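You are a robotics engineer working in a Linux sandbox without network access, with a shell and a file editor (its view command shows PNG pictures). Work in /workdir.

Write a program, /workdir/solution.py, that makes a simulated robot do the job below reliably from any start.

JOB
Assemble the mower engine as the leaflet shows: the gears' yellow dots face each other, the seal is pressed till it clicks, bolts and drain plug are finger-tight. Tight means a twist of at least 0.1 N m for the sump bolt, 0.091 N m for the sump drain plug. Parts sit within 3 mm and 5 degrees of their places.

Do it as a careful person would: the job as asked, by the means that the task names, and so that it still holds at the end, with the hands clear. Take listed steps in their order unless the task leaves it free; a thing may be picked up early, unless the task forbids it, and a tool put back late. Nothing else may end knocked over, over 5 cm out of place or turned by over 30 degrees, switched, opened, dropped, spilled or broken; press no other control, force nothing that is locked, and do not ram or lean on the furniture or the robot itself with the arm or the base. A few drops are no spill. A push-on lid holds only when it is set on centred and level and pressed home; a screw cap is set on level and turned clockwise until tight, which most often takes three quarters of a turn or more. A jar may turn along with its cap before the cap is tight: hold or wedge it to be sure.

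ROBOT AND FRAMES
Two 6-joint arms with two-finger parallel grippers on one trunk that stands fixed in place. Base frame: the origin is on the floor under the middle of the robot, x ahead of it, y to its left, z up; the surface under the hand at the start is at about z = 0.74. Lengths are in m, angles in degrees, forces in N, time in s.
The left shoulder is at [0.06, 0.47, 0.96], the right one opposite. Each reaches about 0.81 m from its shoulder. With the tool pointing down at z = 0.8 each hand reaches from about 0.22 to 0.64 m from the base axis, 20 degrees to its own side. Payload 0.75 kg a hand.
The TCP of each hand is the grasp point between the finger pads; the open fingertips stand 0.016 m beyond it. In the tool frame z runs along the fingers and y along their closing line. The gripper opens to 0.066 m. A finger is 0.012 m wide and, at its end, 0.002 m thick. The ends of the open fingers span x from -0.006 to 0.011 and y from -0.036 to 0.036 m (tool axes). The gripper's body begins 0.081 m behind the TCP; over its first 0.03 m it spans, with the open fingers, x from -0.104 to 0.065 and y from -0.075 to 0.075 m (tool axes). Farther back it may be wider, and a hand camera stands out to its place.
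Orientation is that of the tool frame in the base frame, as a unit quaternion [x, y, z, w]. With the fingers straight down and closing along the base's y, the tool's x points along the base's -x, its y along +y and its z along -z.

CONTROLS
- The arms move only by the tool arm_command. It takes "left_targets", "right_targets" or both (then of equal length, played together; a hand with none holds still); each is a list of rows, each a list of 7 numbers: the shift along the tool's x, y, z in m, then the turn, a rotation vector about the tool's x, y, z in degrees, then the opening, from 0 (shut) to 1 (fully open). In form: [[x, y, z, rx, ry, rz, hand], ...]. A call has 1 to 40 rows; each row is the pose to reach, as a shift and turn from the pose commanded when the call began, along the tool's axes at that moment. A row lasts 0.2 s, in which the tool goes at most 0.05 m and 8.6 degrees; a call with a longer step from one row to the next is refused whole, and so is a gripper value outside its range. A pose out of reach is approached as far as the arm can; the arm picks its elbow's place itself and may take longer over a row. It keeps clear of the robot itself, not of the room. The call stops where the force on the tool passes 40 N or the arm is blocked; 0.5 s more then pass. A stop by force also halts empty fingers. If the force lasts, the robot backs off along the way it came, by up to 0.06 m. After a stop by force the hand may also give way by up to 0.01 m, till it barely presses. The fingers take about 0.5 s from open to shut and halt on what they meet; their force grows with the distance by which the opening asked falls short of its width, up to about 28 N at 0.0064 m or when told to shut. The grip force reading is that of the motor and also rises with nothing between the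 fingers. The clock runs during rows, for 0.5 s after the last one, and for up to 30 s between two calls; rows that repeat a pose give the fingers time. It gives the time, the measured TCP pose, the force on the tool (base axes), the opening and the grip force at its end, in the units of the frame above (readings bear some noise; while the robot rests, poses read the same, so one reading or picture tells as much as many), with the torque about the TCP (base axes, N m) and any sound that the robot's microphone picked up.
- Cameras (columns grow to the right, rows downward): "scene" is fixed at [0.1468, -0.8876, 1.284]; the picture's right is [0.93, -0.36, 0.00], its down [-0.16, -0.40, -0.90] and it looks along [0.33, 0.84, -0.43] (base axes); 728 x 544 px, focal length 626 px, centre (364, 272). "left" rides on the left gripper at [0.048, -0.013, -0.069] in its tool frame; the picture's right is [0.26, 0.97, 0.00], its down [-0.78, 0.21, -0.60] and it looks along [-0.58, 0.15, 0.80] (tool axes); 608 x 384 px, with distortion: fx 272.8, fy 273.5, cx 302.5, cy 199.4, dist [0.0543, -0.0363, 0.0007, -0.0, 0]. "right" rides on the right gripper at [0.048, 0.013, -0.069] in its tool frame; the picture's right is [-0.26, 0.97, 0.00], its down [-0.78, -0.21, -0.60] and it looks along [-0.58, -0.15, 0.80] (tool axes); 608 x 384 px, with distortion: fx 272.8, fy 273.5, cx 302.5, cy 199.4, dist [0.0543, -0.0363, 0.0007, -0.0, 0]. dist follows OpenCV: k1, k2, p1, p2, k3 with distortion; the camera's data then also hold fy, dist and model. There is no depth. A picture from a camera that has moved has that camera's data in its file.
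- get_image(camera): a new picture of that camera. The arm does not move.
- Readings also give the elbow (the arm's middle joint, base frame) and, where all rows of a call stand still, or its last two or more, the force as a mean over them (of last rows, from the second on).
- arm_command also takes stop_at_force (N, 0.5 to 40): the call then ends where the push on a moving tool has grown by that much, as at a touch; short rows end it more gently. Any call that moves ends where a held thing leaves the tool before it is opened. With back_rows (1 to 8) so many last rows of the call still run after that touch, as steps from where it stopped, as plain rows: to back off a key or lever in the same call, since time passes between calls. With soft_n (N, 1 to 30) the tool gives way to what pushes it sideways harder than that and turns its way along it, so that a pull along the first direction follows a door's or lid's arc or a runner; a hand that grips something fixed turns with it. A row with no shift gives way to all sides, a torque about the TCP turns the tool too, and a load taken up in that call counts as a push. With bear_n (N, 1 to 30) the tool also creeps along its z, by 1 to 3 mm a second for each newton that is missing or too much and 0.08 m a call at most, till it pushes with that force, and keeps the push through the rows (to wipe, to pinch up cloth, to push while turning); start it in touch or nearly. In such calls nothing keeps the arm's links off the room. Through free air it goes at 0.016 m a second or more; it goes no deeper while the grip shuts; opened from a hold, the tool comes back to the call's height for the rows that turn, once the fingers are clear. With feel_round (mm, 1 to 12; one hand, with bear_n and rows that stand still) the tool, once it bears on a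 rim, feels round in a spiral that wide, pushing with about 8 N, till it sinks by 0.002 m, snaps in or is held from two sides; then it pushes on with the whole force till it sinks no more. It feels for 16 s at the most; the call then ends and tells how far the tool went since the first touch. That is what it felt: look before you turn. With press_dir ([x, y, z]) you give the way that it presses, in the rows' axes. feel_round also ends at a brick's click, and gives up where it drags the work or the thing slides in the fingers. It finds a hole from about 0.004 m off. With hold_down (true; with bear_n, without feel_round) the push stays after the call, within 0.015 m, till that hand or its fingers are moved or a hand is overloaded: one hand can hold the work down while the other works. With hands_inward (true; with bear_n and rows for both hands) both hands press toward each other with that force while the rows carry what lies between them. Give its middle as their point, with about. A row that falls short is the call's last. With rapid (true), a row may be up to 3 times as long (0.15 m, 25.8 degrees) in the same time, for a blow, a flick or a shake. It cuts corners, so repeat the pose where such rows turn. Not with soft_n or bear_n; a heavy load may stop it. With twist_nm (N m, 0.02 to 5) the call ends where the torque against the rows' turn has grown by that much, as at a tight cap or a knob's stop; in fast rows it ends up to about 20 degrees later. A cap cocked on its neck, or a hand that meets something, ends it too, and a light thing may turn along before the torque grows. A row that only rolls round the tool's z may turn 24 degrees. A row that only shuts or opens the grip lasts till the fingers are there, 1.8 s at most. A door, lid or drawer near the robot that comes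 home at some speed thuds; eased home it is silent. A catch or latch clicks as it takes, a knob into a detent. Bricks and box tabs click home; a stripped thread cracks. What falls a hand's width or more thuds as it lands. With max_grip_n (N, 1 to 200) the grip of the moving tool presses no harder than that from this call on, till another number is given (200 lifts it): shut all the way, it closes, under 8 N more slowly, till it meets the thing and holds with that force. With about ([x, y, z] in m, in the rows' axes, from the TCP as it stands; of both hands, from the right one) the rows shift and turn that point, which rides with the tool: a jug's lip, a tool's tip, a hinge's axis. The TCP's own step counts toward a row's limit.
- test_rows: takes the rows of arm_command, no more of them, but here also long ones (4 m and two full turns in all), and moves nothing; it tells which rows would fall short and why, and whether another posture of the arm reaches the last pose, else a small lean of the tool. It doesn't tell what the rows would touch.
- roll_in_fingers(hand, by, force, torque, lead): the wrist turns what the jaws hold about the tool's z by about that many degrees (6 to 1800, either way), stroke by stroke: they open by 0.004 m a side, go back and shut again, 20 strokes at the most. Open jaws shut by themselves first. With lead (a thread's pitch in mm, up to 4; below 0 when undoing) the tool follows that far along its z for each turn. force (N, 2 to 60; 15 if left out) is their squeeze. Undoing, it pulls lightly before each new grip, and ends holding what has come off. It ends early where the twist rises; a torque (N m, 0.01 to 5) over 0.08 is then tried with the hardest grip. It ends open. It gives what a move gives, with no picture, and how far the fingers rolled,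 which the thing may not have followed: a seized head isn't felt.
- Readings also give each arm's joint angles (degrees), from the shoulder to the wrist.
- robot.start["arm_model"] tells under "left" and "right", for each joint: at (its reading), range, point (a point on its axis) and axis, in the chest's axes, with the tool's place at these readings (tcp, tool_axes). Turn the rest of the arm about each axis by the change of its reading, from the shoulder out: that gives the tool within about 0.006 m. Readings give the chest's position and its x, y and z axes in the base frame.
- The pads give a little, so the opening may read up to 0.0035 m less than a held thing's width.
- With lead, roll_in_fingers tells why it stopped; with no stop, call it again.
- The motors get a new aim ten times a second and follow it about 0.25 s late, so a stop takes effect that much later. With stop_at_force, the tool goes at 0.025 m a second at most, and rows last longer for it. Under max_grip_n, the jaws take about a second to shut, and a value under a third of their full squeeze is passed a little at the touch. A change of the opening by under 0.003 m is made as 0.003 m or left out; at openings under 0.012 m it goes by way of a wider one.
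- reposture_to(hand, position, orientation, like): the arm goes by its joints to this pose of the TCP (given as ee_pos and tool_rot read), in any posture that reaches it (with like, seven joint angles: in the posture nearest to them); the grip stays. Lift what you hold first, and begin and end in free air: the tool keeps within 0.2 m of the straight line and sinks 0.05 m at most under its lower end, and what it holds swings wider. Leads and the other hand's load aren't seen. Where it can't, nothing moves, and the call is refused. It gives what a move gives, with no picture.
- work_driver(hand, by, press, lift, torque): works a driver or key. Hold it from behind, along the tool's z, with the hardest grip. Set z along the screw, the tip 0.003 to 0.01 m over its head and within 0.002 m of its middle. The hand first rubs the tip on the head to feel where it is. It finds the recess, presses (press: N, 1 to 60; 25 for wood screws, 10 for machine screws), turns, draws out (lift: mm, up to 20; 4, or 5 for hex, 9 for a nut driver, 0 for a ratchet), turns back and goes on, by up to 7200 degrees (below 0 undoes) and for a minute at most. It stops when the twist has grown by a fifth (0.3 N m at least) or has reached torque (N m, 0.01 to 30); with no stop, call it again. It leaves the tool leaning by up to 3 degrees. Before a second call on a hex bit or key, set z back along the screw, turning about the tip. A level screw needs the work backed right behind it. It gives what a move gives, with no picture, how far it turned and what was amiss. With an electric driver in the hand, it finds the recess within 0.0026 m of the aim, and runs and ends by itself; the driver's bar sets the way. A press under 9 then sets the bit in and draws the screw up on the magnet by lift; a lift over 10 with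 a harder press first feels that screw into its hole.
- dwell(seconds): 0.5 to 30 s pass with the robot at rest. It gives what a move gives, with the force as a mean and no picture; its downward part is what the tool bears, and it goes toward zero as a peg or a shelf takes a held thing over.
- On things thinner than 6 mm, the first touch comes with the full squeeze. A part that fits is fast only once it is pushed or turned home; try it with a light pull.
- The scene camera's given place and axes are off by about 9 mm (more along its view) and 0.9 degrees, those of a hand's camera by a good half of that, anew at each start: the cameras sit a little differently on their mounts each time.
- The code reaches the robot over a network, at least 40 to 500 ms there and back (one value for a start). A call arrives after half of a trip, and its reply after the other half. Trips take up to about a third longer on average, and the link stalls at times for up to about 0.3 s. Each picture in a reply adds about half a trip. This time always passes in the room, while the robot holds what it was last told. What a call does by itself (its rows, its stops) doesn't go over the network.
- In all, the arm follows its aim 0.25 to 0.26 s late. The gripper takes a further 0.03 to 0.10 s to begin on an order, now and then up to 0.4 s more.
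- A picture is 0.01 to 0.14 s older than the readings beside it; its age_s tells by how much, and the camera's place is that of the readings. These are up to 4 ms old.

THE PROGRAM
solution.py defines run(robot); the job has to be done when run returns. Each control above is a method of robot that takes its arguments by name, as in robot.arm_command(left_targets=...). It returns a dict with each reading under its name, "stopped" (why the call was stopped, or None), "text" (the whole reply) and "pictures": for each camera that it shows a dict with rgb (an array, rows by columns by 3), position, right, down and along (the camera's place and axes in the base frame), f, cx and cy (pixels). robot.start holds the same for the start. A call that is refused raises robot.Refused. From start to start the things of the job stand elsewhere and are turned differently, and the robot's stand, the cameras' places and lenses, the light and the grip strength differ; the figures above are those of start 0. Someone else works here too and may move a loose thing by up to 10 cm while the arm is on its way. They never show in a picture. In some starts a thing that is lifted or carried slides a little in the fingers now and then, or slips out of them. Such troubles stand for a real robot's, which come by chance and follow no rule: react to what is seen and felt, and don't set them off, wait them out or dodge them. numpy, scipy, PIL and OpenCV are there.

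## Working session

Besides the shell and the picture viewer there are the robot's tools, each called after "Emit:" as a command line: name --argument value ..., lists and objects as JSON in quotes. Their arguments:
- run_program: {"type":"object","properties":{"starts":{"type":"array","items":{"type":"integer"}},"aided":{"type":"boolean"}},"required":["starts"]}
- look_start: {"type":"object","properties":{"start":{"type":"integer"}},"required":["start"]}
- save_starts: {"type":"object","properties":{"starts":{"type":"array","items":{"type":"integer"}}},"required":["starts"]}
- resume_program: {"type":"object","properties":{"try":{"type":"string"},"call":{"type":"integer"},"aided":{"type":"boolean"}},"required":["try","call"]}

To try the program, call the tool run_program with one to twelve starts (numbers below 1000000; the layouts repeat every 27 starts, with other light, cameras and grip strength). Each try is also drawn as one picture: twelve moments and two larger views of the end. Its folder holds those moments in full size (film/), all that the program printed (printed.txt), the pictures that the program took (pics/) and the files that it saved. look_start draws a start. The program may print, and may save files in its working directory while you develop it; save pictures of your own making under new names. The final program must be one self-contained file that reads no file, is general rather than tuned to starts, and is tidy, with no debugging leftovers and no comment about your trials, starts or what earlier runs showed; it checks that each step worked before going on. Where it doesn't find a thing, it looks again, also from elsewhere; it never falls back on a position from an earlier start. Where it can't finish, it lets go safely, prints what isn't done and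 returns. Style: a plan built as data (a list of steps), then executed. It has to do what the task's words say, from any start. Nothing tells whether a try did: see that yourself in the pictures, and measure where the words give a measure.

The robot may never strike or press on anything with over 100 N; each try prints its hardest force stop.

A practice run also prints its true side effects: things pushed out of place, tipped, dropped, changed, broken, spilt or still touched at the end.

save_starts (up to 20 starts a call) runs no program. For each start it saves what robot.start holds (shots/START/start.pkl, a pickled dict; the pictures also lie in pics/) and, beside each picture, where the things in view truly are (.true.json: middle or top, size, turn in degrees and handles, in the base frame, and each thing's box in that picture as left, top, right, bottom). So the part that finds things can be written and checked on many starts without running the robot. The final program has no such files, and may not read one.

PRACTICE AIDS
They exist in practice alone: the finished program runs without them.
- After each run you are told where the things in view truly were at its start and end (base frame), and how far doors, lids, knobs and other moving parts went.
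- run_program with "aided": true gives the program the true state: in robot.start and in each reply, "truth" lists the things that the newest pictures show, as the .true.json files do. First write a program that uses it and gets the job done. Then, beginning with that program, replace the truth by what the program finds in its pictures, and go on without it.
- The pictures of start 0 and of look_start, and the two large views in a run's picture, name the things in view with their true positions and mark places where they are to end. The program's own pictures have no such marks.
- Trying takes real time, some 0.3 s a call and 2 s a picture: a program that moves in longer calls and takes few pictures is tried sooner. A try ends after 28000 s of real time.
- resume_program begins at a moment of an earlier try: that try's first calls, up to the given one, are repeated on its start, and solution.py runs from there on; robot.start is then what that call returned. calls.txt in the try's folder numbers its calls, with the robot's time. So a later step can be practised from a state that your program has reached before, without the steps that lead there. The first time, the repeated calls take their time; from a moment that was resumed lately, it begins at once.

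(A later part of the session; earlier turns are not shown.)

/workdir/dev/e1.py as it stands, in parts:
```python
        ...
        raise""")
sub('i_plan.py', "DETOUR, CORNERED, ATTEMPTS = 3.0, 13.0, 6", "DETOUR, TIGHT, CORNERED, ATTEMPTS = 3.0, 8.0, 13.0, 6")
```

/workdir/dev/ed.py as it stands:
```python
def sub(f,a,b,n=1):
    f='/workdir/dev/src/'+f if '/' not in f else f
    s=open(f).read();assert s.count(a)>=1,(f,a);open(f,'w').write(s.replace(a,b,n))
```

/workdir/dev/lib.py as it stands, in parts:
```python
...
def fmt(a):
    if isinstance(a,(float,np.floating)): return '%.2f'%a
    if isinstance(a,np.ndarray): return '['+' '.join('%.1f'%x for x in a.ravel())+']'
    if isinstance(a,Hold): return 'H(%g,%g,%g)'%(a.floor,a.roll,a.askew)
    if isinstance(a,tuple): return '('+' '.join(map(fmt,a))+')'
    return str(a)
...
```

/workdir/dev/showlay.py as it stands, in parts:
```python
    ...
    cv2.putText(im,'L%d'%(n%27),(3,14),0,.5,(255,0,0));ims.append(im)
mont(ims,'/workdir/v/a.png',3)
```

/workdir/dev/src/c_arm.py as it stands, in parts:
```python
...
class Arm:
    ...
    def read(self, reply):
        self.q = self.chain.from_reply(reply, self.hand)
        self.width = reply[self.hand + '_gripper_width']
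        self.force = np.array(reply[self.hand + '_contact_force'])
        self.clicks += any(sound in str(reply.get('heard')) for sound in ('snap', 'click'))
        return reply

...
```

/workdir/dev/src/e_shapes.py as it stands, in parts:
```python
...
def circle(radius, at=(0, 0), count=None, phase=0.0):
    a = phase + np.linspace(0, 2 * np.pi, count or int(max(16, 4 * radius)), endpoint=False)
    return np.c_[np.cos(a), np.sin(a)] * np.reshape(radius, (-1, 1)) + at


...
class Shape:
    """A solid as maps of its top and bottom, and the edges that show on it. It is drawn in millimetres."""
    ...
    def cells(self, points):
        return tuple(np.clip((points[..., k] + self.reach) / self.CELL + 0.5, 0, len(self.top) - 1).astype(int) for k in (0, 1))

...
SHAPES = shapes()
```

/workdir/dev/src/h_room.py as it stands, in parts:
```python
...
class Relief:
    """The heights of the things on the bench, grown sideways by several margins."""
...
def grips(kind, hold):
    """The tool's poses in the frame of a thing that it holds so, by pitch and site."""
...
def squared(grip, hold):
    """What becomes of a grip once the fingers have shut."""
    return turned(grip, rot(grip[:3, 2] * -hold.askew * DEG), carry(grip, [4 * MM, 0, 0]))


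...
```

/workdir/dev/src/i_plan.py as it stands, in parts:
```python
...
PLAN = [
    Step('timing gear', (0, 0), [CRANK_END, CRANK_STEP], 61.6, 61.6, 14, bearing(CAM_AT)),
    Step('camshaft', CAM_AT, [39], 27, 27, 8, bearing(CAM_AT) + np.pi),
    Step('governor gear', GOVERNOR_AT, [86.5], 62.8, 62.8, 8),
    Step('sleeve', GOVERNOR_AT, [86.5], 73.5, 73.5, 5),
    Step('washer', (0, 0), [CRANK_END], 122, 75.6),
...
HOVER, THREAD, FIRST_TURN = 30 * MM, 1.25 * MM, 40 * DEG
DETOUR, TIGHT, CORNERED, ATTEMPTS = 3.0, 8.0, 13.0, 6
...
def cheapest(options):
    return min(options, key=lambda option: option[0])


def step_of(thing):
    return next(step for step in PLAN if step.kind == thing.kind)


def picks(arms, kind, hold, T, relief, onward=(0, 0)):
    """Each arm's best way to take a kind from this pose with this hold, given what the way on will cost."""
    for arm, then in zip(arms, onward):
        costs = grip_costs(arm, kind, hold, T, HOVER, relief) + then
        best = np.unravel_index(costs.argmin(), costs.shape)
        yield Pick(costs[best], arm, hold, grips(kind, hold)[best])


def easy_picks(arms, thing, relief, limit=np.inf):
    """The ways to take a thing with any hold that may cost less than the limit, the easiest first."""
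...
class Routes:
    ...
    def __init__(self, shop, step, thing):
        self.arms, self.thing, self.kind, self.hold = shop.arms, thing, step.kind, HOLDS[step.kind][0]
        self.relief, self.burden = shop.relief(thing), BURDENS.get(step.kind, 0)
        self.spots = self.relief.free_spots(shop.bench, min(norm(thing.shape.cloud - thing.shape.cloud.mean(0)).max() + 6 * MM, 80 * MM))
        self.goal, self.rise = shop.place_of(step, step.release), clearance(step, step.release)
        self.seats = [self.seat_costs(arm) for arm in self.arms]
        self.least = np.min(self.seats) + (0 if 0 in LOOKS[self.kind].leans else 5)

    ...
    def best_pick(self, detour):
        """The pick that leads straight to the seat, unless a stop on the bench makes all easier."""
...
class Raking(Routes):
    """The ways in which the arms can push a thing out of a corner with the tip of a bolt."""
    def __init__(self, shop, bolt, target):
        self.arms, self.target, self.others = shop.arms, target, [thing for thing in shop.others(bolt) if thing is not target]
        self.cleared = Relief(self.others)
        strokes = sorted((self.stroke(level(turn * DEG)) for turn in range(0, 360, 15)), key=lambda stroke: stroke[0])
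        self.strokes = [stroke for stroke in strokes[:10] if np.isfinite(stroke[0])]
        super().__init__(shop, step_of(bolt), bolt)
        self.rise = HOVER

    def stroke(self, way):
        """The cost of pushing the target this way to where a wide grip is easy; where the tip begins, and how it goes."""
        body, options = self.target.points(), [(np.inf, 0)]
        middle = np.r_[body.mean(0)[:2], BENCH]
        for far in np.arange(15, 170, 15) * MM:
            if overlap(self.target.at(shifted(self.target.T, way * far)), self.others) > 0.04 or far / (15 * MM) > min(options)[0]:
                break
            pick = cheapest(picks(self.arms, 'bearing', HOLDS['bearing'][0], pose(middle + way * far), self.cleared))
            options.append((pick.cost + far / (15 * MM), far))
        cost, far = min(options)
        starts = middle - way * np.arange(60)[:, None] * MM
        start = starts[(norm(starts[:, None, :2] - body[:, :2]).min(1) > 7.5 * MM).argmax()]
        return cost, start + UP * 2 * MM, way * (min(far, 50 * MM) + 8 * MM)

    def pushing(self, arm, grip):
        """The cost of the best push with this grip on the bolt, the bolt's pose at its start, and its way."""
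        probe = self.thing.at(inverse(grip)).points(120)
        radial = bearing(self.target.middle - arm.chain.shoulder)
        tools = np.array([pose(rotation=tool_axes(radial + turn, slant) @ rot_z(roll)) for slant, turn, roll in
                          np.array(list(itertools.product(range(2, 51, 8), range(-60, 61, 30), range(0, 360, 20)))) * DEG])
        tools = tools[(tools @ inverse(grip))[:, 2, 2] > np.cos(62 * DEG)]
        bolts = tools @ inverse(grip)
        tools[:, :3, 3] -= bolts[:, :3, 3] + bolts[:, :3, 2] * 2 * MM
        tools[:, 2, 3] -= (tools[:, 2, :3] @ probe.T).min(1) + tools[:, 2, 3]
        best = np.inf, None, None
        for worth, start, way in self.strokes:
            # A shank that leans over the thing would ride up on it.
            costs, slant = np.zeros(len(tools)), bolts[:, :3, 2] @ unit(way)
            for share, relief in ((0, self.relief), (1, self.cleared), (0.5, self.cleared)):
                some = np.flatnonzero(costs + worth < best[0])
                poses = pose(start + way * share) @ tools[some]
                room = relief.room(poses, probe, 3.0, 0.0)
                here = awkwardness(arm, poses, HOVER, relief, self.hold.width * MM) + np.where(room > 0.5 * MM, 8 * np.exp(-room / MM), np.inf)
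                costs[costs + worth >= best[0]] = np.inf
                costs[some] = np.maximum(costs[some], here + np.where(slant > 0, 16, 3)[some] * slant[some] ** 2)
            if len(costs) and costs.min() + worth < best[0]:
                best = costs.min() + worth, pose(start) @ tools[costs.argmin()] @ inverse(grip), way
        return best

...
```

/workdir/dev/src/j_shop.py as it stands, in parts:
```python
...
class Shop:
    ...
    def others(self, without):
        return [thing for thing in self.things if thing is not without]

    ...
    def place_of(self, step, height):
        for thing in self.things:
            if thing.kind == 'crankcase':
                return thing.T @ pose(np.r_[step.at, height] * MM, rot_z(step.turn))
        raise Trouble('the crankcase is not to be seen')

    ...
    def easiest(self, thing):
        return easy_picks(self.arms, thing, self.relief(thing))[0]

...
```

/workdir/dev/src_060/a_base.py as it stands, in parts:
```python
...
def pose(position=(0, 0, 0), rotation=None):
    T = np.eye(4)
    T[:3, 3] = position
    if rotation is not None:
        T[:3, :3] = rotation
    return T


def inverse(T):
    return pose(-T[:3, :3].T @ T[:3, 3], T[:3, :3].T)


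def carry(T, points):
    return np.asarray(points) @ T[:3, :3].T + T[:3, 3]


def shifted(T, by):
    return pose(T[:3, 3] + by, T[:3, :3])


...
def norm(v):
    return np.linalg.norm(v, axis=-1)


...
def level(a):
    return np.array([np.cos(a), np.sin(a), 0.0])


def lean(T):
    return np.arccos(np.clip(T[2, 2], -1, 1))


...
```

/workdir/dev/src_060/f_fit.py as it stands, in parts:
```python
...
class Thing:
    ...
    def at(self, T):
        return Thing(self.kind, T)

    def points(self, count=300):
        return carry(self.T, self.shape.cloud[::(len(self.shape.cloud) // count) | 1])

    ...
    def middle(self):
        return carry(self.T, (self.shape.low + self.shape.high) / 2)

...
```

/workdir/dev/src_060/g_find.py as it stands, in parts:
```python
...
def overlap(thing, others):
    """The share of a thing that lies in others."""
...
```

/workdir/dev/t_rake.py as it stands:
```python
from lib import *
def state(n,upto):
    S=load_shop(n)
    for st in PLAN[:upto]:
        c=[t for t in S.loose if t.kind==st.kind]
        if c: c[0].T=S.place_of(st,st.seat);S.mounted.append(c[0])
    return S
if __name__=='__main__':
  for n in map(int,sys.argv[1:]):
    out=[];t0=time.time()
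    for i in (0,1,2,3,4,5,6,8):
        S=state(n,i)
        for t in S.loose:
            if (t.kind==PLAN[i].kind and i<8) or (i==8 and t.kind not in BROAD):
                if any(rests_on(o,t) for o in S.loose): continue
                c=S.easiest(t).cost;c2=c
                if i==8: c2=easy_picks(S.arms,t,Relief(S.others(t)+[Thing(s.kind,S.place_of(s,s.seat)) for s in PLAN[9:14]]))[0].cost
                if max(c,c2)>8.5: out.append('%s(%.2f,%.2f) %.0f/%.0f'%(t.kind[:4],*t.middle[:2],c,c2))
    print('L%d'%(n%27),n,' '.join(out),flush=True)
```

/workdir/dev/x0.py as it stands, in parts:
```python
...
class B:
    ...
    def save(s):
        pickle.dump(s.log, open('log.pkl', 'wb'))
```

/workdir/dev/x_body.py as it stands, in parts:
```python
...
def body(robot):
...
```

```bash
cd /workdir/dev; rm -f e1.py; cat > t_rake2.py <<'X'
from t_rake import *
for a in sys.argv[1:]:
    n,i=map(int,a.split(':'))
    S=state(n,i)
    closed=[Thing(s.kind,S.place_of(s,s.seat)) for s in PLAN[9:14]]
    for t in S.loose:
        if (t.kind==PLAN[i].kind and i<8) or (i==8 and t.kind not in BROAD):
            c=S.easiest(t).cost
            c2=c if i<8 else easy_picks(S.arms,t,Relief(closed+[o for o in S.others(t) if o.kind not in BROAD]))[0].cost
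            if c2<TIGHT: continue
            print('L%d'%(n%27),t.kind,fmt(t.middle/MM),'now %.1f later %.1f'%(c,c2),flush=True)
            if c>CORNERED:
                t0=time.time()
                b=min([o for o in S.loose if o.kind=='bolt' and o is not t],key=lambda b:S.easiest(b).cost)
                R=Raking(S,b,t);t1=time.time()
                print('   strokes',*[fmt((s[0],s[2]/MM)) for s in R.strokes[:5]])
                p=R.best_pick(DETOUR);t2=time.time()
                print('   least %.1f'%R.least,'pick',p.arm.hand,fmt(p.cost),fmt(p.hold),'t %.0f %.0f'%(t1-t0,t2-t1),[fmt(s.ravel()) for s in R.seats])
                if np.isfinite(p.cost) and p.hold==R.hold:
                    c,T,way=R.pushing(p.arm,squared(p.grip,p.hold))
                    if T is not None: print('   push %.1f'%c,fmt(T[:3,3]/MM),fmt(way/MM),'bolt lean %.0f tool slant %.0f'%(lean(T)/DEG,np.arccos(-(T@p.grip)[2,2])/DEG))
X
export OMP_NUM_THREADS=1; (python t_rake2.py 28:8 37:5 14:2 42:8 0:8 9:8 7:8 > /tmp/a.txt 2>&1 & python t_rake2.py 44:8 47:6 48:8 19:8 8:8 49:8 50:8 > /tmp/b.txt 2>&1; wait); cat /tmp/a.txt /tmp/b.txt
```

```text
L1 bolt [562.4 60.9 746.3] now 11.4 later 18.8
L1 bolt [593.3 125.8 746.5] now inf later inf
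   strokes
   least inf pick left inf H(40.3,0,0) t 1 0 ['[inf inf inf inf inf inf inf inf inf inf inf inf inf inf inf inf inf inf inf inf inf inf inf inf inf inf inf inf inf]', '[inf inf inf inf inf inf inf inf inf inf inf inf inf inf inf inf inf inf inf inf inf inf inf inf inf inf inf inf inf]']
L10 bearing [577.1 -33.7 745.8] now inf later inf
   strokes (3.84 [11.5 -19.9 0.0]) (4.10 [6.0 -22.2 0.0]) (4.16 [16.3 -16.3 0.0]) (4.27 [-0.0 -38.0 0.0]) (4.60 [19.9 -11.5 0.0])
   least 10.9 pick right 9.14 H(40.3,0,0) t 3 0 ['[inf inf inf inf inf inf inf inf inf inf inf inf inf inf inf inf inf inf inf 18.3 inf inf inf inf inf inf inf inf inf]', '[inf inf inf inf inf inf inf inf 8.3 7.8 7.2 inf inf inf inf inf inf inf 5.9 6.3 6.8 inf inf inf inf inf inf inf inf]']
   push 6.8 [576.5 -33.4 739.8] [11.5 -19.9 0.0] bolt lean 18 tool slant 42
L14 governor gear [613.8 117.2 749.5] now inf later inf
   strokes (5.49 [-6.0 22.2 0.0]) (5.66 [-19.9 11.5 0.0]) (5.74 [-16.3 16.3 0.0]) (5.91 [0.0 23.0 0.0]) (5.92 [6.0 22.2 0.0])
   least 12.8 pick right 12.86 H(40.3,0,0) t 2 0 ['[inf inf inf inf inf inf inf inf 10.8 10.1 8.4 inf inf inf inf inf inf inf 7.8 8.0 8.5 inf inf inf inf inf inf inf inf]', '[inf inf inf inf inf inf inf inf inf inf inf inf inf inf inf inf inf inf inf inf inf inf inf inf inf inf inf inf inf]']
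L15 seal [576.9 77.6 743.9] now inf later inf
   strokes
   least inf pick left inf H(40.3,0,0) t 1 0 ['[inf inf inf inf inf inf inf inf inf inf inf inf inf inf inf inf inf inf inf inf inf inf inf inf inf inf inf inf inf]', '[inf inf inf inf inf inf inf inf inf inf inf inf inf inf inf inf inf inf inf inf inf inf inf inf inf inf inf inf inf]']
L15 bolt [639.6 85.0 746.1] now inf later inf
   strokes (15.63 [-41.0 -41.0 0.0]) (16.63 [-0.0 -58.0 0.0])
   least 26.4 pick right 29.12 H(40.3,0,0) t 1 1 ['[inf inf inf inf inf inf inf inf inf inf inf inf inf inf inf inf inf inf inf 21.4 inf inf inf inf inf inf inf inf inf]', '[inf inf inf inf inf inf inf inf inf inf inf inf inf inf inf inf inf inf inf inf inf inf inf inf inf inf inf inf inf]']
L15 bolt [614.0 3.5 747.7] now 20.2 later 20.2
   strokes (5.44 [-19.0 -32.9 0.0]) (5.51 [-26.9 -26.9 0.0]) (5.69 [-9.8 -36.7 0.0]) (5.88 [-19.9 -11.5 0.0]) (6.10 [-0.0 -38.0 0.0])
   least 14.9 pick right 17.70 H(40.3,0,0) t 2 1 ['[inf inf inf inf inf inf inf inf inf inf 18.3 inf inf inf inf inf inf inf 9.9 10.0 12.6 inf inf inf inf inf inf inf inf]', '[inf inf inf inf inf inf inf inf 14.7 14.1 12.7 inf inf inf inf inf inf inf 12.3 12.2 12.8 inf inf inf inf inf inf inf inf]']
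L0 bolt [591.5 12.8 746.6] now 11.2 later inf
L9 bolt [553.5 65.4 746.8] now 8.1 later inf
L7 bolt [559.8 -34.5 747.0] now 4.2 later 8.9
L7 bolt [616.2 -25.8 746.8] now 10.5 later 12.0
L17 seal [597.2 2.1 744.0] now inf later inf
   strokes (6.09 [-0.0 -53.0 0.0]) (6.23 [-13.7 -51.2 0.0]) (6.38 [9.8 -36.7 0.0]) (7.08 [19.0 -32.9 0.0]) (8.22 [-29.0 -50.2 0.0])
   least 14.9 pick right 14.39 H(40.3,0,0) t 2 0 ['[inf inf inf inf inf inf inf inf inf inf inf inf inf inf inf inf inf inf inf inf inf inf inf inf inf inf inf inf inf]', '[inf inf inf inf inf inf inf inf 16.1 12.4 11.3 inf inf inf inf inf inf inf 9.9 10.7 12.2 inf inf inf inf inf inf inf inf]']
   push 12.2 [596.7 1.6 739.7] [-0.0 -53.0 0.0] bolt lean 18 tool slant 42
L17 bolt [622.9 68.4 746.3] now inf later inf
   strokes
   least inf pick left inf H(40.3,0,0) t 1 0 ['[inf inf inf inf inf inf inf inf inf inf inf inf inf inf inf inf inf inf inf inf inf inf inf inf inf inf inf inf inf]', '[inf inf inf inf inf inf inf inf inf inf inf inf inf inf inf inf inf inf inf inf inf inf inf inf inf inf inf inf inf]']
L20 dowel [567.2 209.7 750.2] now inf later inf
   strokes
   least inf pick left inf H(40.3,0,0) t 1 0 ['[inf inf inf inf inf inf inf inf inf inf inf inf inf inf inf inf inf inf inf inf inf inf inf inf inf inf inf inf inf]', '[inf inf inf inf inf inf inf inf inf inf inf inf inf inf inf inf inf inf inf inf inf inf inf inf inf inf inf inf inf]']
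L21 bolt [579.6 18.9 746.2] now 12.2 later inf
L19 bolt [614.1 -27.2 745.9] now 15.3 later 15.5
   strokes (4.51 [-19.9 -11.5 0.0]) (4.52 [-16.3 -16.3 0.0]) (4.58 [-22.2 -6.0 0.0]) (4.59 [-11.5 -19.9 0.0]) (4.72 [-23.0 0.0 0.0])
   least 14.0 pick right 15.40 H(40.3,0,0) t 2 1 ['[inf inf inf inf inf inf inf inf inf inf inf inf inf inf inf inf inf inf inf inf inf inf inf inf inf inf inf inf inf]', '[inf inf inf inf inf inf inf inf 12.2 10.7 10.2 inf inf inf inf inf inf inf 9.0 10.1 10.8 inf inf inf inf inf inf inf inf]']
   push 15.6 [598.6 -2.1 740.8] [11.5 -19.9 0.0] bolt lean 35 tool slant 50
L8 bolt [609.6 -26.8 746.7] now 12.6 later 12.6
L22 bolt [612.5 -76.7 747.1] now 9.1 later 9.5
L23 bolt [503.1 -128.5 746.3] now 10.9 later 11.7
```

```bash
cd /workdir/dev; cat showlay.py; cat > t_map.py <<'X'
from t_rake import *
ims=[]
for a in sys.argv[1:]:
    n,i=map(int,a.split(':'))
    S=state(n,i);R=Relief(S.things);h=R.maps[...,0]
    g=np.where(h>0,np.clip((h-BENCH)/0.12,0,1)*200+55,0).astype(np.uint8)
    im=cv2.applyColorMap(g,cv2.COLORMAP_JET)[...,::-1].copy();im[h==0]=(235,225,200)
    cv2.polylines(im,[np.int32(R.cells(S.bench)[::-1]).T.copy()],True,(0,0,0))
    for side in (.47,-.47):
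        for r in (600,650,700): cv2.circle(im,(int((side+.8)*1000),-40),r,(160,160,160))
    im=im[230:700,520:1180][::-1,::-1].copy()
    cv2.putText(im,'L%d'%(n%27),(5,20),0,.7,(0,0,0),2);ims.append(im)
while len(ims)%2: ims.append(ims[0]*0)
from PIL import Image
Image.fromarray(np.vstack([np.hstack(ims[i:i+2]) for i in range(0,len(ims),2)])).save('/workdir/v/a.png')
X
OMP_NUM_THREADS=1 python t_map.py 28:8 42:8 44:8 47:6
```

```text
from lib import *
ims=[]
for n in map(int,sys.argv[1:]):
    S=load_shop(n);H=Relief(S.things).maps[...,0];H=np.where(H>0,H-BENCH,0)
    im=np.full(H.shape+(3,),255,np.uint8);im[H>0]=cv2.applyColorMap(np.uint8(np.clip(H/.09,0,1)*255),cv2.COLORMAP_TURBO)[...,::-1][H>0]
    c=lambda p:tuple(int(x) for x in ((p[1]+.8)*1000,(p[0]-.1)*1000))
    for y in(.47,-.47):
        for r in(600,660,720): cv2.circle(im,c((.06,y)),r,(0,160,0) if y>0 else (160,0,160),1)
    cv2.polylines(im,[np.int32([c(p) for p in S.bench])],True,(0,0,0),1)
    im=np.ascontiguousarray(im[200:780,480:1280][::-1,::-1]);im=cv2.resize(im,None,fx=.55,fy=.55,interpolation=cv2.INTER_AREA)
    for t in S.loose:
        u=c(t.middle);cv2.putText(im,t.kind[:3],(int((1280-u[0])*.55)+7,int((780-u[1])*.55)),0,.33,(0,0,0))
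    cv2.putText(im,'L%d'%(n%27),(3,14),0,.5,(255,0,0));ims.append(im)
mont(ims,'/workdir/v/a.png',3)
```

View /workdir/v/a.png

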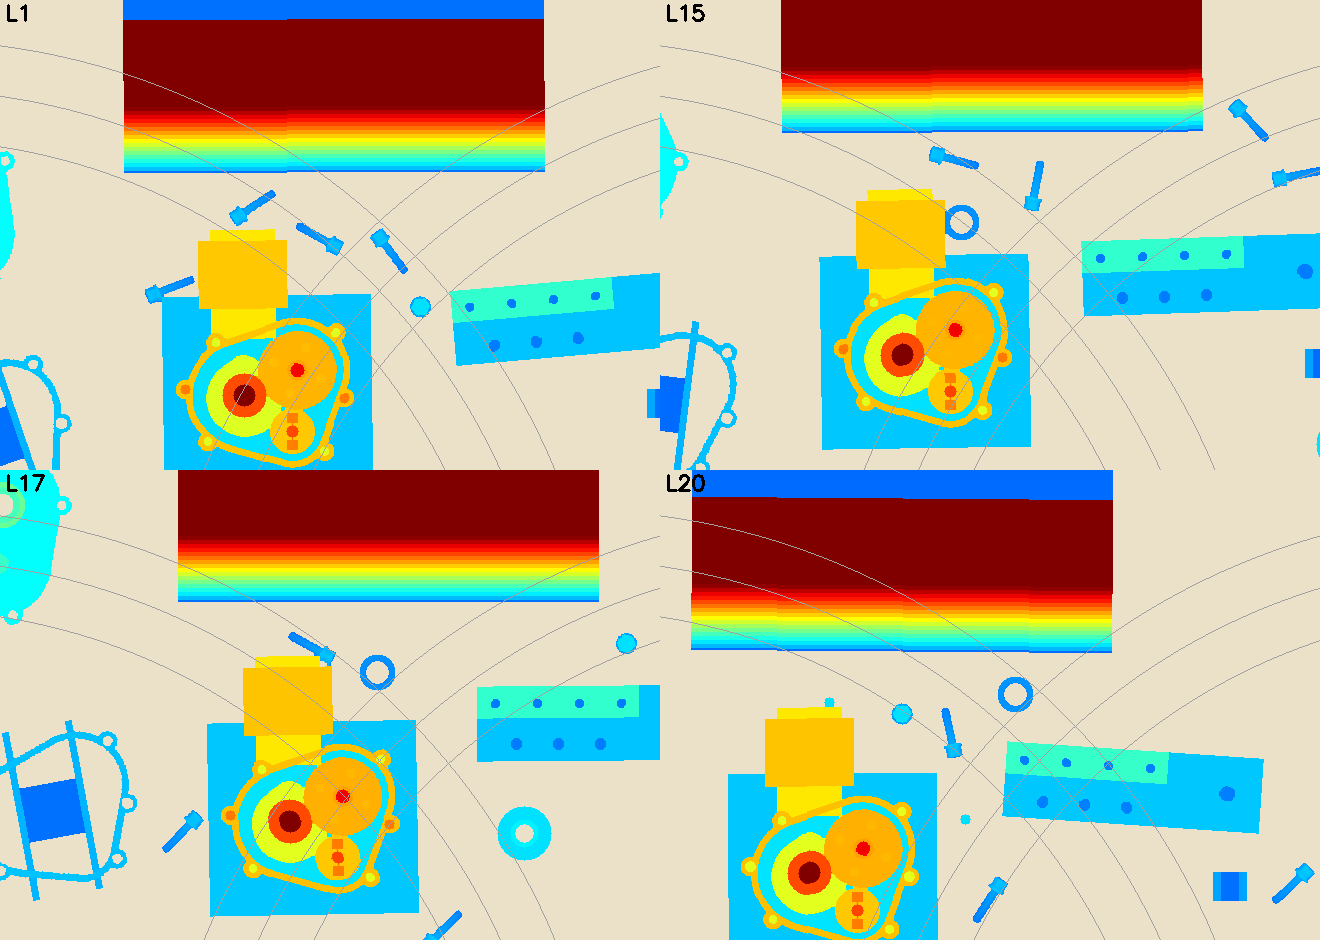

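```bash
cd /workdir/dev; sed -n 5,48p src/f_fit.py; grep -n "crankcase" -A22 src/e_shapes.py | sed -n 1,45p; OMP_NUM_THREADS=1 python - <<'X'
from t_rake import *
for n,i,k,p in ((28,8,'bolt',(.593,.126)),(42,8,'seal',(.577,.078)),(44,8,'bolt',(.623,.068)),(47,6,'dowel',(.567,.21))):
    S=state(n,i);t=min([t for t in S.loose if t.kind==k],key=lambda t:norm(t.middle[:2]-p));O=S.others(t);R=Relief(O)
    print(n,k,'overlap now',overlap(t,O),[(o.kind,round(overlap(t,[o]),2)) for o in O if overlap(t,[o])], 'engine frame',carry(inverse(S.place_of(PLAN[0],0)),t.middle)/MM)
    for turn in (60,90,120,-60,-90,-120):
        w=level(turn*DEG);m=np.r_[t.middle[:2],BENCH]
        print(turn,' '.join('%.2f/%.0f'%(overlap(t.at(shifted(t.T,w*f*MM)),O),cheapest(picks(S.arms,'bearing',HOLDS['bearing'][0],pose(m+w*f*MM),R)).cost) for f in range(15,170,15)))
X
```

```text
class Thing:
    def __init__(self, kind, T, score=0.0):
        self.kind, self.shape, self.T, self.score = kind, SHAPES[kind], T, score

    def at(self, T):
        return Thing(self.kind, T)

    def points(self, count=300):
        return carry(self.T, self.shape.cloud[::(len(self.shape.cloud) // count) | 1])

    def holds(self, points):
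        return self.shape.holds(carry(inverse(self.T), points) / MM)

    def surrounds(self, point):
        """Whether a point lies in the middle of a small thing or in a bore."""
        if self.radius > 70 * MM:
            return self.kind != 'rack' and self.holds(point + np.c_[circle(7 * MM, count=8), np.zeros(8)]).sum() > 4
        half = np.maximum((self.shape.high - self.shape.low) * [0.35, 0.35, 0.5], [7 * MM, 7 * MM, 0])
        return (np.abs((point - self.middle) @ self.T[:3, :3]) < half).all()

    @property
    def middle(self):
        return carry(self.T, (self.shape.low + self.shape.high) / 2)

    @property
    def radius(self):
        return norm(self.shape.high - self.shape.low) / 2

    def blocks(self, points, eye):
        back = inverse(self.T)
        return self.shape.blocks(carry(back, points), carry(back, eye))


def visible(points, view, others):
    seen = view.sees(view.project(points), 4) & ((points - view.eye) @ view.T[:3, 2] > 0.02)
    if seen.any():
        middle = points[seen].mean(0)
        way, spread = middle - view.eye, norm(points[seen] - middle).max()
        for other in others:
            nearest = view.eye + way * np.clip((other.middle - view.eye) @ way / (way @ way), 0, 1)
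            if seen.any() and norm(nearest - other.middle) < other.radius + spread:
                seen[seen] = ~other.blocks(points[seen] + 1.2 * MM * unit(view.eye - points[seen]), view.eye)
    return seen

182:def crankcase():
183-    shape = flange(16, RIM, True).prism(box(-93, 99, -127, 81), 0, 16, shown='').prism(belt(WALL, 0), 16, 20, shown='')
184-    shape.prism(box(57, 165, -32, 32), 0, 66, shown='').prism(box(87, 154, -44, 44), 0, 71, shown='')
185-    shape.prism(belt([(-3, 0, 38), (22, 0, 18)], 0), 20, 58, shown='')
186-    shape.lathe([(0, 58), (15, 58), (15, 61.6), (11, 61.6), (11, 117.9), (9, 119.9), (9, 142.9), (6.9, 146), (0, 146)])
187-    shape.lathe(tube(7.15, 12.2, 20, 39), CAM_AT)
188-    shape.lathe([(0, 20), (8, 20), (8, 62.8), (3, 62.8), (3, 84.5), (2, 86.5), (0, 86.5)], GOVERNOR_AT)
189-    for at in DOWELS_AT + BOLTS_AT:
190-        shape.bore(5.2 if at in DOWELS_AT else 4.25, at, RIM, 58)
191-    return shape.done()
192-
193-
194-def gasket():
195-    shape = flange(0, 1.8, True)
196-    for at in DOWELS_AT + BOLTS_AT:
197-        shape.bore(5.6 if at in DOWELS_AT else 4.8, at, 1.8)
198-    return shape.done()
199-
200-
201-def cover():
202-    shape = flange(0, 24.7, False, 'top foot').lathe(tube(0, 10, 24.7, 32.6), CAM_AT).lathe(tube(0, 11.3, 24.7, 30.3), PLUG_AT)
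203-    shape.lathe([(0, 24.7), (23, 24.7), (23, 40.2), (18.3, 40.2), (17.7, 34.5), (0, 34.5)])
204-    for at in BOLTS_AT:
--
250:        'crankcase': crankcase(), 'gasket': gasket(), 'cover': cover(), 'camshaft': camshaft(), 'governor gear': governor(),
251-        'timing gear': Shape(23).lathe(tube(11.2, 19.5, 0, 14), shown=False).line(teeth(26, 19.5), 14)
252-                                .bore(11.2, (0, 0), 14).line(circle(2.7, (16.6, 0)), 14).done(),
253-        'sleeve': Shape(8).lathe([(3.2, 0), (5.9, 0), (6.05, 17), (0, 17), (0, 14), (3.2, 14)]).done(),
254-        'washer': Shape(19).lathe(tube(11.4, 17.85, 0, 1.8), shown=False).line(circle(11.4), 1.8).line(circle(17.85), 1.8).done(),
255-        'bearing': Shape(23).lathe(tube(11.15, 22, 0, 12)).line(circle(14.2), 12).line(circle(19.05), 12).done(),
256-        'dowel': Shape(7).lathe([(0, 0), (3.9, 0), (5, 1.5), (5, 18.5), (3.9, 20), (0, 20)]).done(),
257-        'seal': Shape(19).lathe([(11.3, 0), (17, 0), (17.9, 1), (17.9, 7.5), (17.5, 8), (12.5, 8), (11.3, 5)]).line(circle(14.25), 8).line(circle(16.25), 8).done(),
258-        'pulley': Shape(29).lathe([(9.15, 0), (27, 0), (27, 2), (20, 11), (27, 18.5), (27, 20), (14, 20), (14, 22.9), (9.15, 22.9)]).done(),
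259-        'plug': Shape(12).lathe([(0, 0), (4.5, 0), (6, 3), (6, 8.6), (10.3, 8.6), (10.3, 10.2), (0, 10.2)])
260-                         .prism(hexagon(16), 10.2, 19.8, shown='top corners foot').done(),
261-        'bolt': Shape(11).lathe([(0, 0), (2.7, 0), (4.05, 3), (4.05, 16.8), (3.75, 16.9), (3.75, 37.9), (8.5, 37.9), (8.5, 39.3), (0, 39.3)])
262-                         .prism(hexagon(13), 39.3, 49, shown='top corners').done(),
263-    }
264-
265-
266-SHAPES = shapes()
28 bolt overlap now 1.0 [('crankcase', np.float64(1.0))] engine frame [ 89.14 167.07   6.5 ]
60 1.00/inf 0.87/4 0.14/3 0.08/inf 0.17/inf 0.52/inf 0.95/inf 0.97/inf 0.45/inf 0.10/inf 0.03/inf
90 1.00/inf 0.54/7 0.11/3 0.03/2 0.00/1 0.00/1 0.00/0 0.00/0 0.00/0 0.00/0 0.00/0
120 1.00/inf 0.85/inf 0.31/inf 0.07/2 0.00/1 0.00/1 0.00/1 0.00/0 0.00/0 0.00/0 0.00/0
-60 0.93/inf 0.86/7 0.11/inf 0.06/inf 0.13/inf 0.50/inf 0.95/inf 0.97/inf 0.97/inf 0.97/inf 0.97/inf
-90 0.92/inf 0.69/inf 0.00/5 0.00/inf 0.00/inf 0.00/inf 0.00/inf 0.00/6 0.00/7 0.00/7 0.00/3
-120 0.93/inf 0.86/inf 0.41/inf 0.13/5 0.03/6 0.05/6 0.00/inf 0.00/inf 0.00/10 0.16/9 0.00/3
42 seal overlap now 0.0 [] engine frame [110.38  94.25   3.5 ]
60 0.40/inf 0.53/inf 0.77/inf 0.86/inf 0.86/inf 0.83/inf 0.44/inf 0.17/inf 0.00/6 0.03/5 0.25/4
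90 0.44/inf 0.74/inf 0.86/inf 0.86/inf 0.86/inf 0.79/inf 0.38/inf 0.03/4 0.00/2 0.00/0 0.00/0
120 0.42/inf 0.68/inf 0.86/inf 0.86/inf 0.86/inf 0.86/inf 0.86/inf 0.86/inf 0.86/inf 0.67/inf 0.36/inf
-60 0.00/inf 0.00/inf 0.00/inf 0.02/inf 0.11/inf 0.08/inf 0.14/inf 0.00/inf 0.00/inf 0.01/inf 0.23/inf
-90 0.00/inf 0.00/inf 0.00/inf 0.02/inf 0.04/11 0.00/4 0.00/3 0.00/3 0.00/6 0.00/inf 0.01/inf
-120 0.00/inf 0.03/inf 0.25/inf 0.40/inf 0.34/inf 0.19/8 0.00/11 0.00/inf 0.30/inf 0.57/inf 0.65/inf
44 bolt overlap now 0.16666666666666666 [('crankcase', np.float64(0.17))] engine frame [ 94.24 148.96   5.91]
60 0.93/inf 0.99/inf 0.97/inf 0.91/inf 0.86/inf 0.09/inf 0.40/inf 0.84/inf 0.95/inf 0.89/inf 0.70/inf
90 0.98/inf 0.99/inf 0.93/inf 0.86/inf 0.15/inf 0.00/3 0.00/1 0.00/1 0.00/1 0.00/1 0.00/1
120 0.93/inf 0.99/inf 0.96/inf 0.96/inf 0.90/inf 0.69/inf 0.01/inf 0.00/2 0.18/0 0.00/0 0.00/0
-60 0.07/inf 0.01/inf 0.00/inf 0.00/inf 0.03/inf 0.09/inf 0.39/inf 0.83/inf 0.98/inf 0.98/inf 0.98/inf
-90 0.07/inf 0.00/inf 0.15/inf 0.15/inf 0.00/inf 0.00/inf 0.00/9 0.00/4 0.00/3 0.00/3 0.00/3
-120 0.07/inf 0.03/inf 0.19/inf 0.21/inf 0.08/inf 0.05/inf 0.02/inf 0.00/inf 0.00/5 0.00/3 0.01/3
47 dowel overlap now 0.9703703703703703 [('crankcase', np.float64(0.97))] engine frame [ 88.85 147.14   9.63]
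60 0.97/inf 0.97/inf 0.97/1 0.53/1 0.00/1 0.00/3 0.19/inf 0.87/inf 0.97/inf 0.97/inf 0.00/inf
90 0.97/inf 0.97/inf 0.97/7 0.00/0 0.00/0 0.00/0 0.00/0 0.00/0 0.00/0 0.00/0 0.00/0
120 0.97/inf 0.97/inf 0.97/inf 0.97/inf 0.42/inf 0.00/inf 0.00/9 0.00/1 0.00/0 0.00/0 0.00/0
-60 0.44/4 0.00/0 0.00/2 0.00/2 0.00/2 0.00/6 0.26/inf 0.94/inf 0.97/inf 0.97/inf 0.97/inf
-90 0.44/2 0.00/1 0.00/1 0.00/2 0.08/1 0.00/2 0.00/4 0.00/1 0.00/1 0.00/2 0.00/4
-120 0.44/4 0.00/2 0.00/1 0.00/0 0.00/4 0.00/6 0.00/3 0.00/0 0.00/0 0.00/2 0.00/3
```

```bash
cd /workdir/dev; sed -n 1,135p src/e_shapes.py | grep -n "def holds" -B42 -A22; sed -n 170,181p src/e_shapes.py
```

```text
79-        if 'top' in shown:
80-            self.line(outline, z1, 0.7, 0.7)
81-        if 'foot' in shown:
82-            self.line(outline, z0, 0.9, 0.4)
83-        if 'corners' in shown:
84-            for corner, z in itertools.product(outline, np.arange(z0 + 1, z1, 1.5)):
85-                self.edges = np.vstack([self.edges, (*corner, z, *UP, *unit(corner - outline.mean(0)), 0)])
86-        return self
87-
88-    def cut(self, outline, mouth, floor=-1e3):
89-        within = self.covered(outline)
90-        self.top[within], self.edges = floor, self.edges[~within[self.cells(self.edges)]]
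91-        return self.line(outline, mouth, -0.7, 0.7)
92-
93-    def bore(self, radius, at, mouth, floor=-1e3):
94-        return self.cut(circle(radius, at, 90), mouth, floor)
95-
96-    def done(self):
97-        """Drops the edges that other pieces have buried."""
98-        points, outward = self.edges[:, :3], self.edges[:, 6:]
99-        beside = points + 0.9 * np.sign(norm(outward[:, :2]))[:, None] * unit(outward * [1, 1, 0]) - 0.4 * UP
100-        flush = (outward[:, 2] > 0) & (outward[:, 2] < 0.75) & (np.abs(self.heights(beside)[1] - points[:, 2]) < 0.05)
101-        concave = self.heights(points - 0.9 * outward * [1, 1, 0])[1] > points[:, 2] + 0.4
102-        self.edges = self.edges[~(flush & ~concave) & ~self.holds(points + outward)]
103-        solid = self.top > self.bottom
104-        corners = np.vstack([np.c_[self.grid[solid], face[solid]] for face in (self.top, self.bottom)])
105-        self.low, self.high = corners.min(0) * MM, corners.max(0) * MM
106-        solid[1::2] = solid[:, 1::2] = False
107-        layers = np.linspace(1, 0, 2 if self.reach > 50 else int((self.high - self.low)[2] / (1.5 * MM)) + 2)
108-        self.cloud = np.vstack([np.c_[self.grid[solid], (self.bottom + t * (self.top - self.bottom))[solid]] for t in layers]) * MM
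109-        flat = (solid & (cv2.morphologyEx(self.top, cv2.MORPH_GRADIENT, np.ones((5, 5))) < 1.5)).nonzero()
110-        self.faces = np.c_[self.grid[flat], self.top[flat]][::1 + len(flat[0]) // 200] * MM
111-        del self.grid
112-        return self
113-
114-    def cells(self, points):
115-        return tuple(np.clip((points[..., k] + self.reach) / self.CELL + 0.5, 0, len(self.top) - 1).astype(int) for k in (0, 1))
116-
117-    def heights(self, points):
118-        cells = self.cells(points)
119-        return self.bottom[cells], self.top[cells]
120-
121:    def holds(self, points):
122-        bottom, top = self.heights(points)
123-        return (points[..., 2] > bottom) & (points[..., 2] < top)
124-
125-    def blocks(self, points, eye):
126-        """Which of these points the solid hides from the eye; all in metres, in its own frame."""
127-        way = unit(eye - points) + 1e-9
128-        near, far = (self.low - points) / way, (self.high - points) / way
129-        enter = np.maximum(np.minimum(near, far).max(1), 0)
130-        leave = np.minimum(np.maximum(near, far).min(1), norm(eye - points))
131-        hidden = leave > enter
132-        if hidden.any():
133-            count = int(np.clip((leave - enter).max() / (1.2 * MM), 4, 60))
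134-            steps = enter[hidden, None] + (leave - enter)[hidden, None] * (np.arange(count) + 0.5) / count
135-            hidden[hidden] = self.holds((points[hidden, None] + way[hidden, None] * steps[..., None]) / MM).any(1)
BOLTS_AT = [(-46.1, 37.45), (60.8, -92.35), (52.85, 27.5), (-56.8, -79.15)]
WALL = [(0, 0, 55), (*CAM_AT, 49), (*GOVERNOR_AT, 32.5)]
RIM = 71.7


def flange(z0, z1, hollow, shown='top'):
    shape = Shape(165 if z0 else 112).prism(belt(WALL, 3.35), z0, z1, shown)
    for at in DOWELS_AT + BOLTS_AT:
        shape.prism(circle(9.5, at, 60), z0, z1, shown)
    return shape.cut(belt(WALL, -3.35), z1) if hollow else shape
```

```bash
cd /workdir/dev; python - <<'X'
from ed import sub
sub('e_shapes.py','Shape(165 if z0 else 112)','Shape(168 if z0 else 112)')
X
export OMP_NUM_THREADS=1; python - <<'X'
from lib import *
for k,s in SHAPES.items():
    solid=s.top>s.bottom
    if solid[0].any() or solid[-1].any() or solid[:,0].any() or solid[:,-1].any(): print('border',k)
X
(python t_rake2.py 28:8 42:8 > /tmp/a.txt 2>&1 & python t_rake2.py 44:8 47:6 14:2 > /tmp/b.txt 2>&1; wait); cat /tmp/a.txt /tmp/b.txt | sed 's/inf /- /g'
```

```text
L1 bolt [562.4 60.9 746.3] now 11.4 later 18.8
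L1 bolt [593.3 125.8 746.5] now - later inf
   strokes (4.41 [-15.0 56.0 0.0]) (4.84 [0.0 53.0 0.0]) (4.99 [13.7 51.2 0.0]) (5.45 [26.9 26.9 0.0]) (5.81 [26.5 45.9 0.0])
   least 12.6 pick right 18.91 H(19,0,0) t 3 1 ['[- - - - - - - - 12.0 10.2 10.3 - - - - - - - 7.6 9.6 8.6 - - - - - - - inf]', '[- - - - - - - - - - - - - - - - - - - - - - - - - - - - inf]']
L15 seal [576.9 77.6 743.9] now - later inf
   strokes
   least - pick left - H(40.3,0,0) t 1 0 ['[- - - - - - - - - - - - - - - - - - - - - - - - - - - - inf]', '[- - - - - - - - - - - - - - - - - - - - - - - - - - - - inf]']
L15 bolt [639.6 85.0 746.1] now - later inf
   strokes (8.89 [-15.0 56.0 0.0]) (9.69 [0.0 58.0 0.0]) (15.63 [-41.0 -41.0 0.0]) (16.63 [-0.0 -58.0 0.0])
   least 20.4 pick right 24.68 H(40.3,0,0) t 2 1 ['[- - - - - - - - - 19.5 - - - - - - - - 15.4 21.4 - - - - - - - - inf]', '[- - - - - - - - - - - - - - - - - - - - - - - - - - - - inf]']
L15 bolt [614.0 3.5 747.7] now 20.2 later 20.2
   strokes (5.44 [-19.0 -32.9 0.0]) (5.51 [-26.9 -26.9 0.0]) (5.69 [-9.8 -36.7 0.0]) (5.88 [-19.9 -11.5 0.0]) (6.10 [-0.0 -38.0 0.0])
   least 14.9 pick right 17.70 H(40.3,0,0) t 2 1 ['[- - - - - - - - - - 18.3 - - - - - - - 9.9 10.0 12.6 - - - - - - - inf]', '[- - - - - - - - 14.7 14.1 12.7 - - - - - - - 12.3 12.2 12.8 - - - - - - - inf]']
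L17 seal [597.2 2.1 744.0] now - later inf
   strokes (6.09 [-0.0 -53.0 0.0]) (6.23 [-13.7 -51.2 0.0]) (6.38 [9.8 -36.7 0.0]) (7.08 [19.0 -32.9 0.0]) (8.22 [-29.0 -50.2 0.0])
   least 14.9 pick right 14.39 H(40.3,0,0) t 2 0 ['[- - - - - - - - - - - - - - - - - - - - - - - - - - - - inf]', '[- - - - - - - - 16.1 12.4 11.3 - - - - - - - 9.9 10.7 12.2 - - - - - - - inf]']
   push 12.2 [596.7 1.6 739.7] [-0.0 -53.0 0.0] bolt lean 18 tool slant 42
L17 bolt [622.9 68.4 746.3] now - later inf
   strokes (14.61 [15.0 -56.0 0.0])
   least - pick left - H(40.3,0,0) t 1 0 ['[- - - - - - - - - - - - - - - - - - - - - - - - - - - - inf]', '[- - - - - - - - - - - - - - - - - - - - - - - - - - - - inf]']
L20 dowel [567.2 209.7 750.2] now - later inf
   strokes (2.28 [19.0 -32.9 0.0]) (2.37 [26.9 -26.9 0.0]) (2.69 [36.7 9.8 0.0]) (2.77 [9.8 -36.7 0.0]) (2.79 [-0.0 -23.0 0.0])
   least 8.1 pick left 7.25 H(40.3,0,0) t 3 1 ['[- - - - - - - - 3.1 3.2 3.8 - - - - - - - 3.1 3.1 3.3 - - - - - - - inf]', '[- - - - - - - - - - - - - - - - - - - - - - - - - - - - inf]']
   push 4.9 [565.6 222.8 741.1] [-0.0 -23.0 0.0] bolt lean 56 tool slant 26
L14 governor gear [613.8 117.2 749.5] now - later inf
   strokes (5.49 [-6.0 22.2 0.0]) (5.66 [-19.9 11.5 0.0]) (5.74 [-16.3 16.3 0.0]) (5.91 [0.0 23.0 0.0]) (5.92 [6.0 22.2 0.0])
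   least 12.8 pick right 12.86 H(40.3,0,0) t 3 0 ['[- - - - - - - - 10.8 10.1 8.4 - - - - - - - 7.8 8.0 8.5 - - - - - - - inf]', '[- - - - - - - - - - - - - - - - - - - - - - - - - - - - inf]']
```

```bash
cd /workdir/dev; python - <<'X'
from ed import sub
sub('i_plan.py',"""        middle = np.r_[body.mean(0)[:2], BENCH]
""","""        middle, tucked = np.r_[body.mean(0)[:2], BENCH], overlap(self.target, self.others)
""")
sub('i_plan.py',"self.others) > 0.04 or","self.others) > tucked + 0.05 or")
X
cat > t_rake3.py <<'X'
from t_rake import *
n,i=int(sys.argv[1]),int(sys.argv[2]);P=np.array(eval(sys.argv[3]))*MM
S=state(n,i)
near=lambda p:min(S.loose,key=lambda t:norm(t.middle[:2]-p))
for p in P[1:]: S.things.remove(near(p))
t=near(P[0])
b=min([o for o in S.loose if o.kind=='bolt' and o is not t],key=lambda b:S.easiest(b).cost)
R=Raking(S,b,t);all_=R.strokes
table=grips('bolt',R.hold)[:,0]
for s in all_:
    R.strokes=[s];out=[]
    for arm in S.arms:
        c=[(R.pushing(arm,g)[0],k) for k,g in enumerate(table)]
        c,k=min(c);out.append('%s %.1f pitch %d'%(arm.hand,c,(k-14)*10))
    print(fmt((s[0],s[1]/MM,s[2]/MM)),*out)
X
export OMP_NUM_THREADS=1; python t_rake3.py 44 8 "[(623,68),(597,2)]"; echo; python t_rake3.py 42 8 "[(577,78),(614,3)]"; echo;  python t_rake3.py 42 8 "[(640,85),(614,3)]"
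```

```text
(9.99 [626.6 95.8 742.0] [-15.0 -56.0 0.0]) left inf pitch -140 right inf pitch -140
(10.68 [615.7 78.2 742.0] [-0.0 -58.0 0.0]) left inf pitch -140 right inf pitch -140
(11.60 [637.7 93.3 742.0] [-29.0 -50.2 0.0]) left inf pitch -140 right inf pitch -140
(14.61 [611.6 70.7 742.0] [15.0 -56.0 0.0]) left inf pitch -140 right inf pitch -140

(9.54 [577.0 77.6 742.0] [-0.0 -58.0 0.0]) left 18.8 pitch 60 right 20.4 pitch 40
(10.06 [577.0 77.6 742.0] [-15.0 -56.0 0.0]) left 18.6 pitch 60 right 30.4 pitch 0
(11.25 [577.0 77.6 742.0] [15.0 -56.0 0.0]) left inf pitch -140 right 22.1 pitch 40

(8.89 [649.6 78.1 742.0] [-15.0 56.0 0.0]) left 15.4 pitch 40 right inf pitch -140
(9.69 [643.9 58.4 742.0] [0.0 58.0 0.0]) left 16.4 pitch 30 right inf pitch -140
(12.27 [652.9 114.9 742.0] [-29.0 -50.2 0.0]) left 15.7 pitch 40 right inf pitch -140
(13.29 [648.6 116.7 742.0] [-15.0 -56.0 0.0]) left 18.3 pitch 40 right inf pitch -140
(15.63 [655.9 111.4 742.0] [-41.0 -41.0 0.0]) left 21.4 pitch 50 right inf pitch -140
(16.63 [643.9 117.4 742.0] [-0.0 -58.0 0.0]) left 22.7 pitch 30 right inf pitch -140
```

```bash
cd /workdir/dev; python - <<'X'
from ed import sub
s=open('src/i_plan.py').read()
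a=s.index("        strokes = sorted((self.stroke(");b=s.index("    def pushing(")
s=s[:a]+'''        strokes = [stroke for turn in range(0, 360, 15) for stroke in self.strokes_along(level(turn * DEG))]
        self.strokes = sorted(strokes, key=lambda stroke: stroke[0])[:24]
        super().__init__(shop, step_of(bolt), bolt)
        self.rise = HOVER

    def strokes_along(self, way):
        """The pushes this way to where a wide grip is easy: their costs, where the tip begins and how it goes."""
        body, options = self.target.points(), [(np.inf, 0)]
        middle, tucked = np.r_[body.mean(0)[:2], BENCH], overlap(self.target, self.others)
        for far in np.arange(15, 170, 15) * MM:
            if overlap(self.target.at(shifted(self.target.T, way * far)), self.others) > tucked + 0.05 or far / (15 * MM) > min(options)[0]:
                break
            pick = cheapest(picks(self.arms, 'bearing', HOLDS['bearing'][0], pose(middle + way * far), self.cleared))
            options.append((pick.cost + far / (15 * MM), far))
        (cost, far), across = min(options), np.cross(UP, way)
        sides = (body - middle) @ across
        for aside, worse in ((0, 0), (0.6 * sides.min(), 4), (0.6 * sides.max(), 4)) if far else ():
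            starts = middle + across * aside - way * np.arange(-25, 60)[:, None] * MM
            near = norm(starts[:, None, :2] - body[:, :2]).min(1) < 7.5 * MM
            # A ring is drawn by its hole.
            first = 25 if not aside and not near[25] else np.flatnonzero(near).max() + 1
            yield cost + worse, starts[first] + UP * 2 * MM, way * (min(far, 50 * MM) + 8 * MM)

'''+s[b:]
open('src/i_plan.py','w').write(s)
X
export OMP_NUM_THREADS=1; time python t_rake3.py 44 8 "[(623,68),(597,2)]"
```

```text
(9.99 [626.6 95.8 742.0] [-15.0 -56.0 0.0]) left inf pitch -140 right inf pitch -140
(10.68 [615.7 78.2 742.0] [-0.0 -58.0 0.0]) left inf pitch -140 right inf pitch -140
(11.60 [637.7 93.3 742.0] [-29.0 -50.2 0.0]) left inf pitch -140 right inf pitch -140
(13.99 [619.8 85.1 742.0] [-15.0 -56.0 0.0]) left inf pitch -140 right inf pitch -140
(13.99 [630.8 97.7 742.0] [-15.0 -56.0 0.0]) left inf pitch -140 right inf pitch -140
(14.61 [611.6 70.7 742.0] [15.0 -56.0 0.0]) left inf pitch -140 right inf pitch -140
(14.68 [610.8 69.2 742.0] [-0.0 -58.0 0.0]) left inf pitch -140 right inf pitch -140
(14.68 [624.9 94.2 742.0] [-0.0 -58.0 0.0]) left inf pitch -140 right inf pitch -140
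(15.60 [636.1 95.4 742.0] [-29.0 -50.2 0.0]) left inf pitch -140 right inf pitch -140
(15.60 [638.7 89.2 742.0] [-29.0 -50.2 0.0]) left inf pitch -140 right inf pitch -140
(18.61 [607.4 64.4 742.0] [15.0 -56.0 0.0]) left inf pitch -140 right inf pitch -140
(18.61 [621.4 88.8 742.0] [15.0 -56.0 0.0]) left inf pitch -140 right inf pitch -140
real	0m14.727s
user	0m14.316s
sys	0m0.156s
```

```bash
cd /workdir/dev; export OMP_NUM_THREADS=1; python - <<'X'
from t_rake import *
S=state(44,8)
near=lambda p:min(S.loose,key=lambda t:norm(t.middle[:2]-p))
S.things.remove(near((.597,.002)));t=near((.623,.068))
b=min([o for o in S.loose if o.kind=='bolt' and o is not t],key=lambda b:S.easiest(b).cost)
R=Raking(S,b,t);table=grips('bolt',R.hold)[:,0]
print(carry(t.T,np.array([[0,0,0],[0,0,38],[0,0,49]])*MM)/MM)
E=[o for o in S.things if o.kind=='crankcase'][0];print(carry(E.T,np.array([[165,32,0],[165,-32,0],[154,-44,0]])*MM)/MM)
for arm in S.arms:
  print(arm.hand)
  for x in (648,640,632,624,616):
    row=[]
    for y in range(130,0,-12):
        R.strokes=[(0,np.array([x,y,742])*MM,np.array([0,-.001,0]))];R.relief=R.cleared
        row.append(min(R.pushing(arm,g)[0] for g in table[[8,10,12,16,18,20,22]]))
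    print(x,' '.join('%4.0f'%c for c in row))
print('   ',' '.join('%4d'%y for y in range(130,0,-12)))
X
```

```text
[[634.65  89.67 742.95]
 [616.38  56.76 748.19]
 [611.09  47.23 749.71]]
[[612.27 124.36 740.42]
 [613.4   60.37 740.42]
 [602.61  48.18 740.42]]
left
648    3    3    4    5    6    7   16  inf    8  inf  inf
640    3    4    4    4    5    6   15  inf  inf    7  inf
632    3    4    4    5    6   12   20  inf  inf  inf  inf
624    3    4    5    7   10   16   19  inf   13  inf   12
616    3    5    7   11   15   20  inf  inf   16   12   12
right
648  inf  inf  inf  inf  inf  inf  inf  inf   29   10    8
640  inf  inf  inf  inf  inf  inf  inf  inf   25    9    7
632  inf  inf  inf  inf  inf  inf  inf   28    9    8    7
624  inf  inf  inf  inf  inf  inf  inf    9    8    7    6
616  inf  inf  inf  inf  inf  inf  inf   12    7    6    5
     130  118  106   94   82   70   58   46   34   22   10
```

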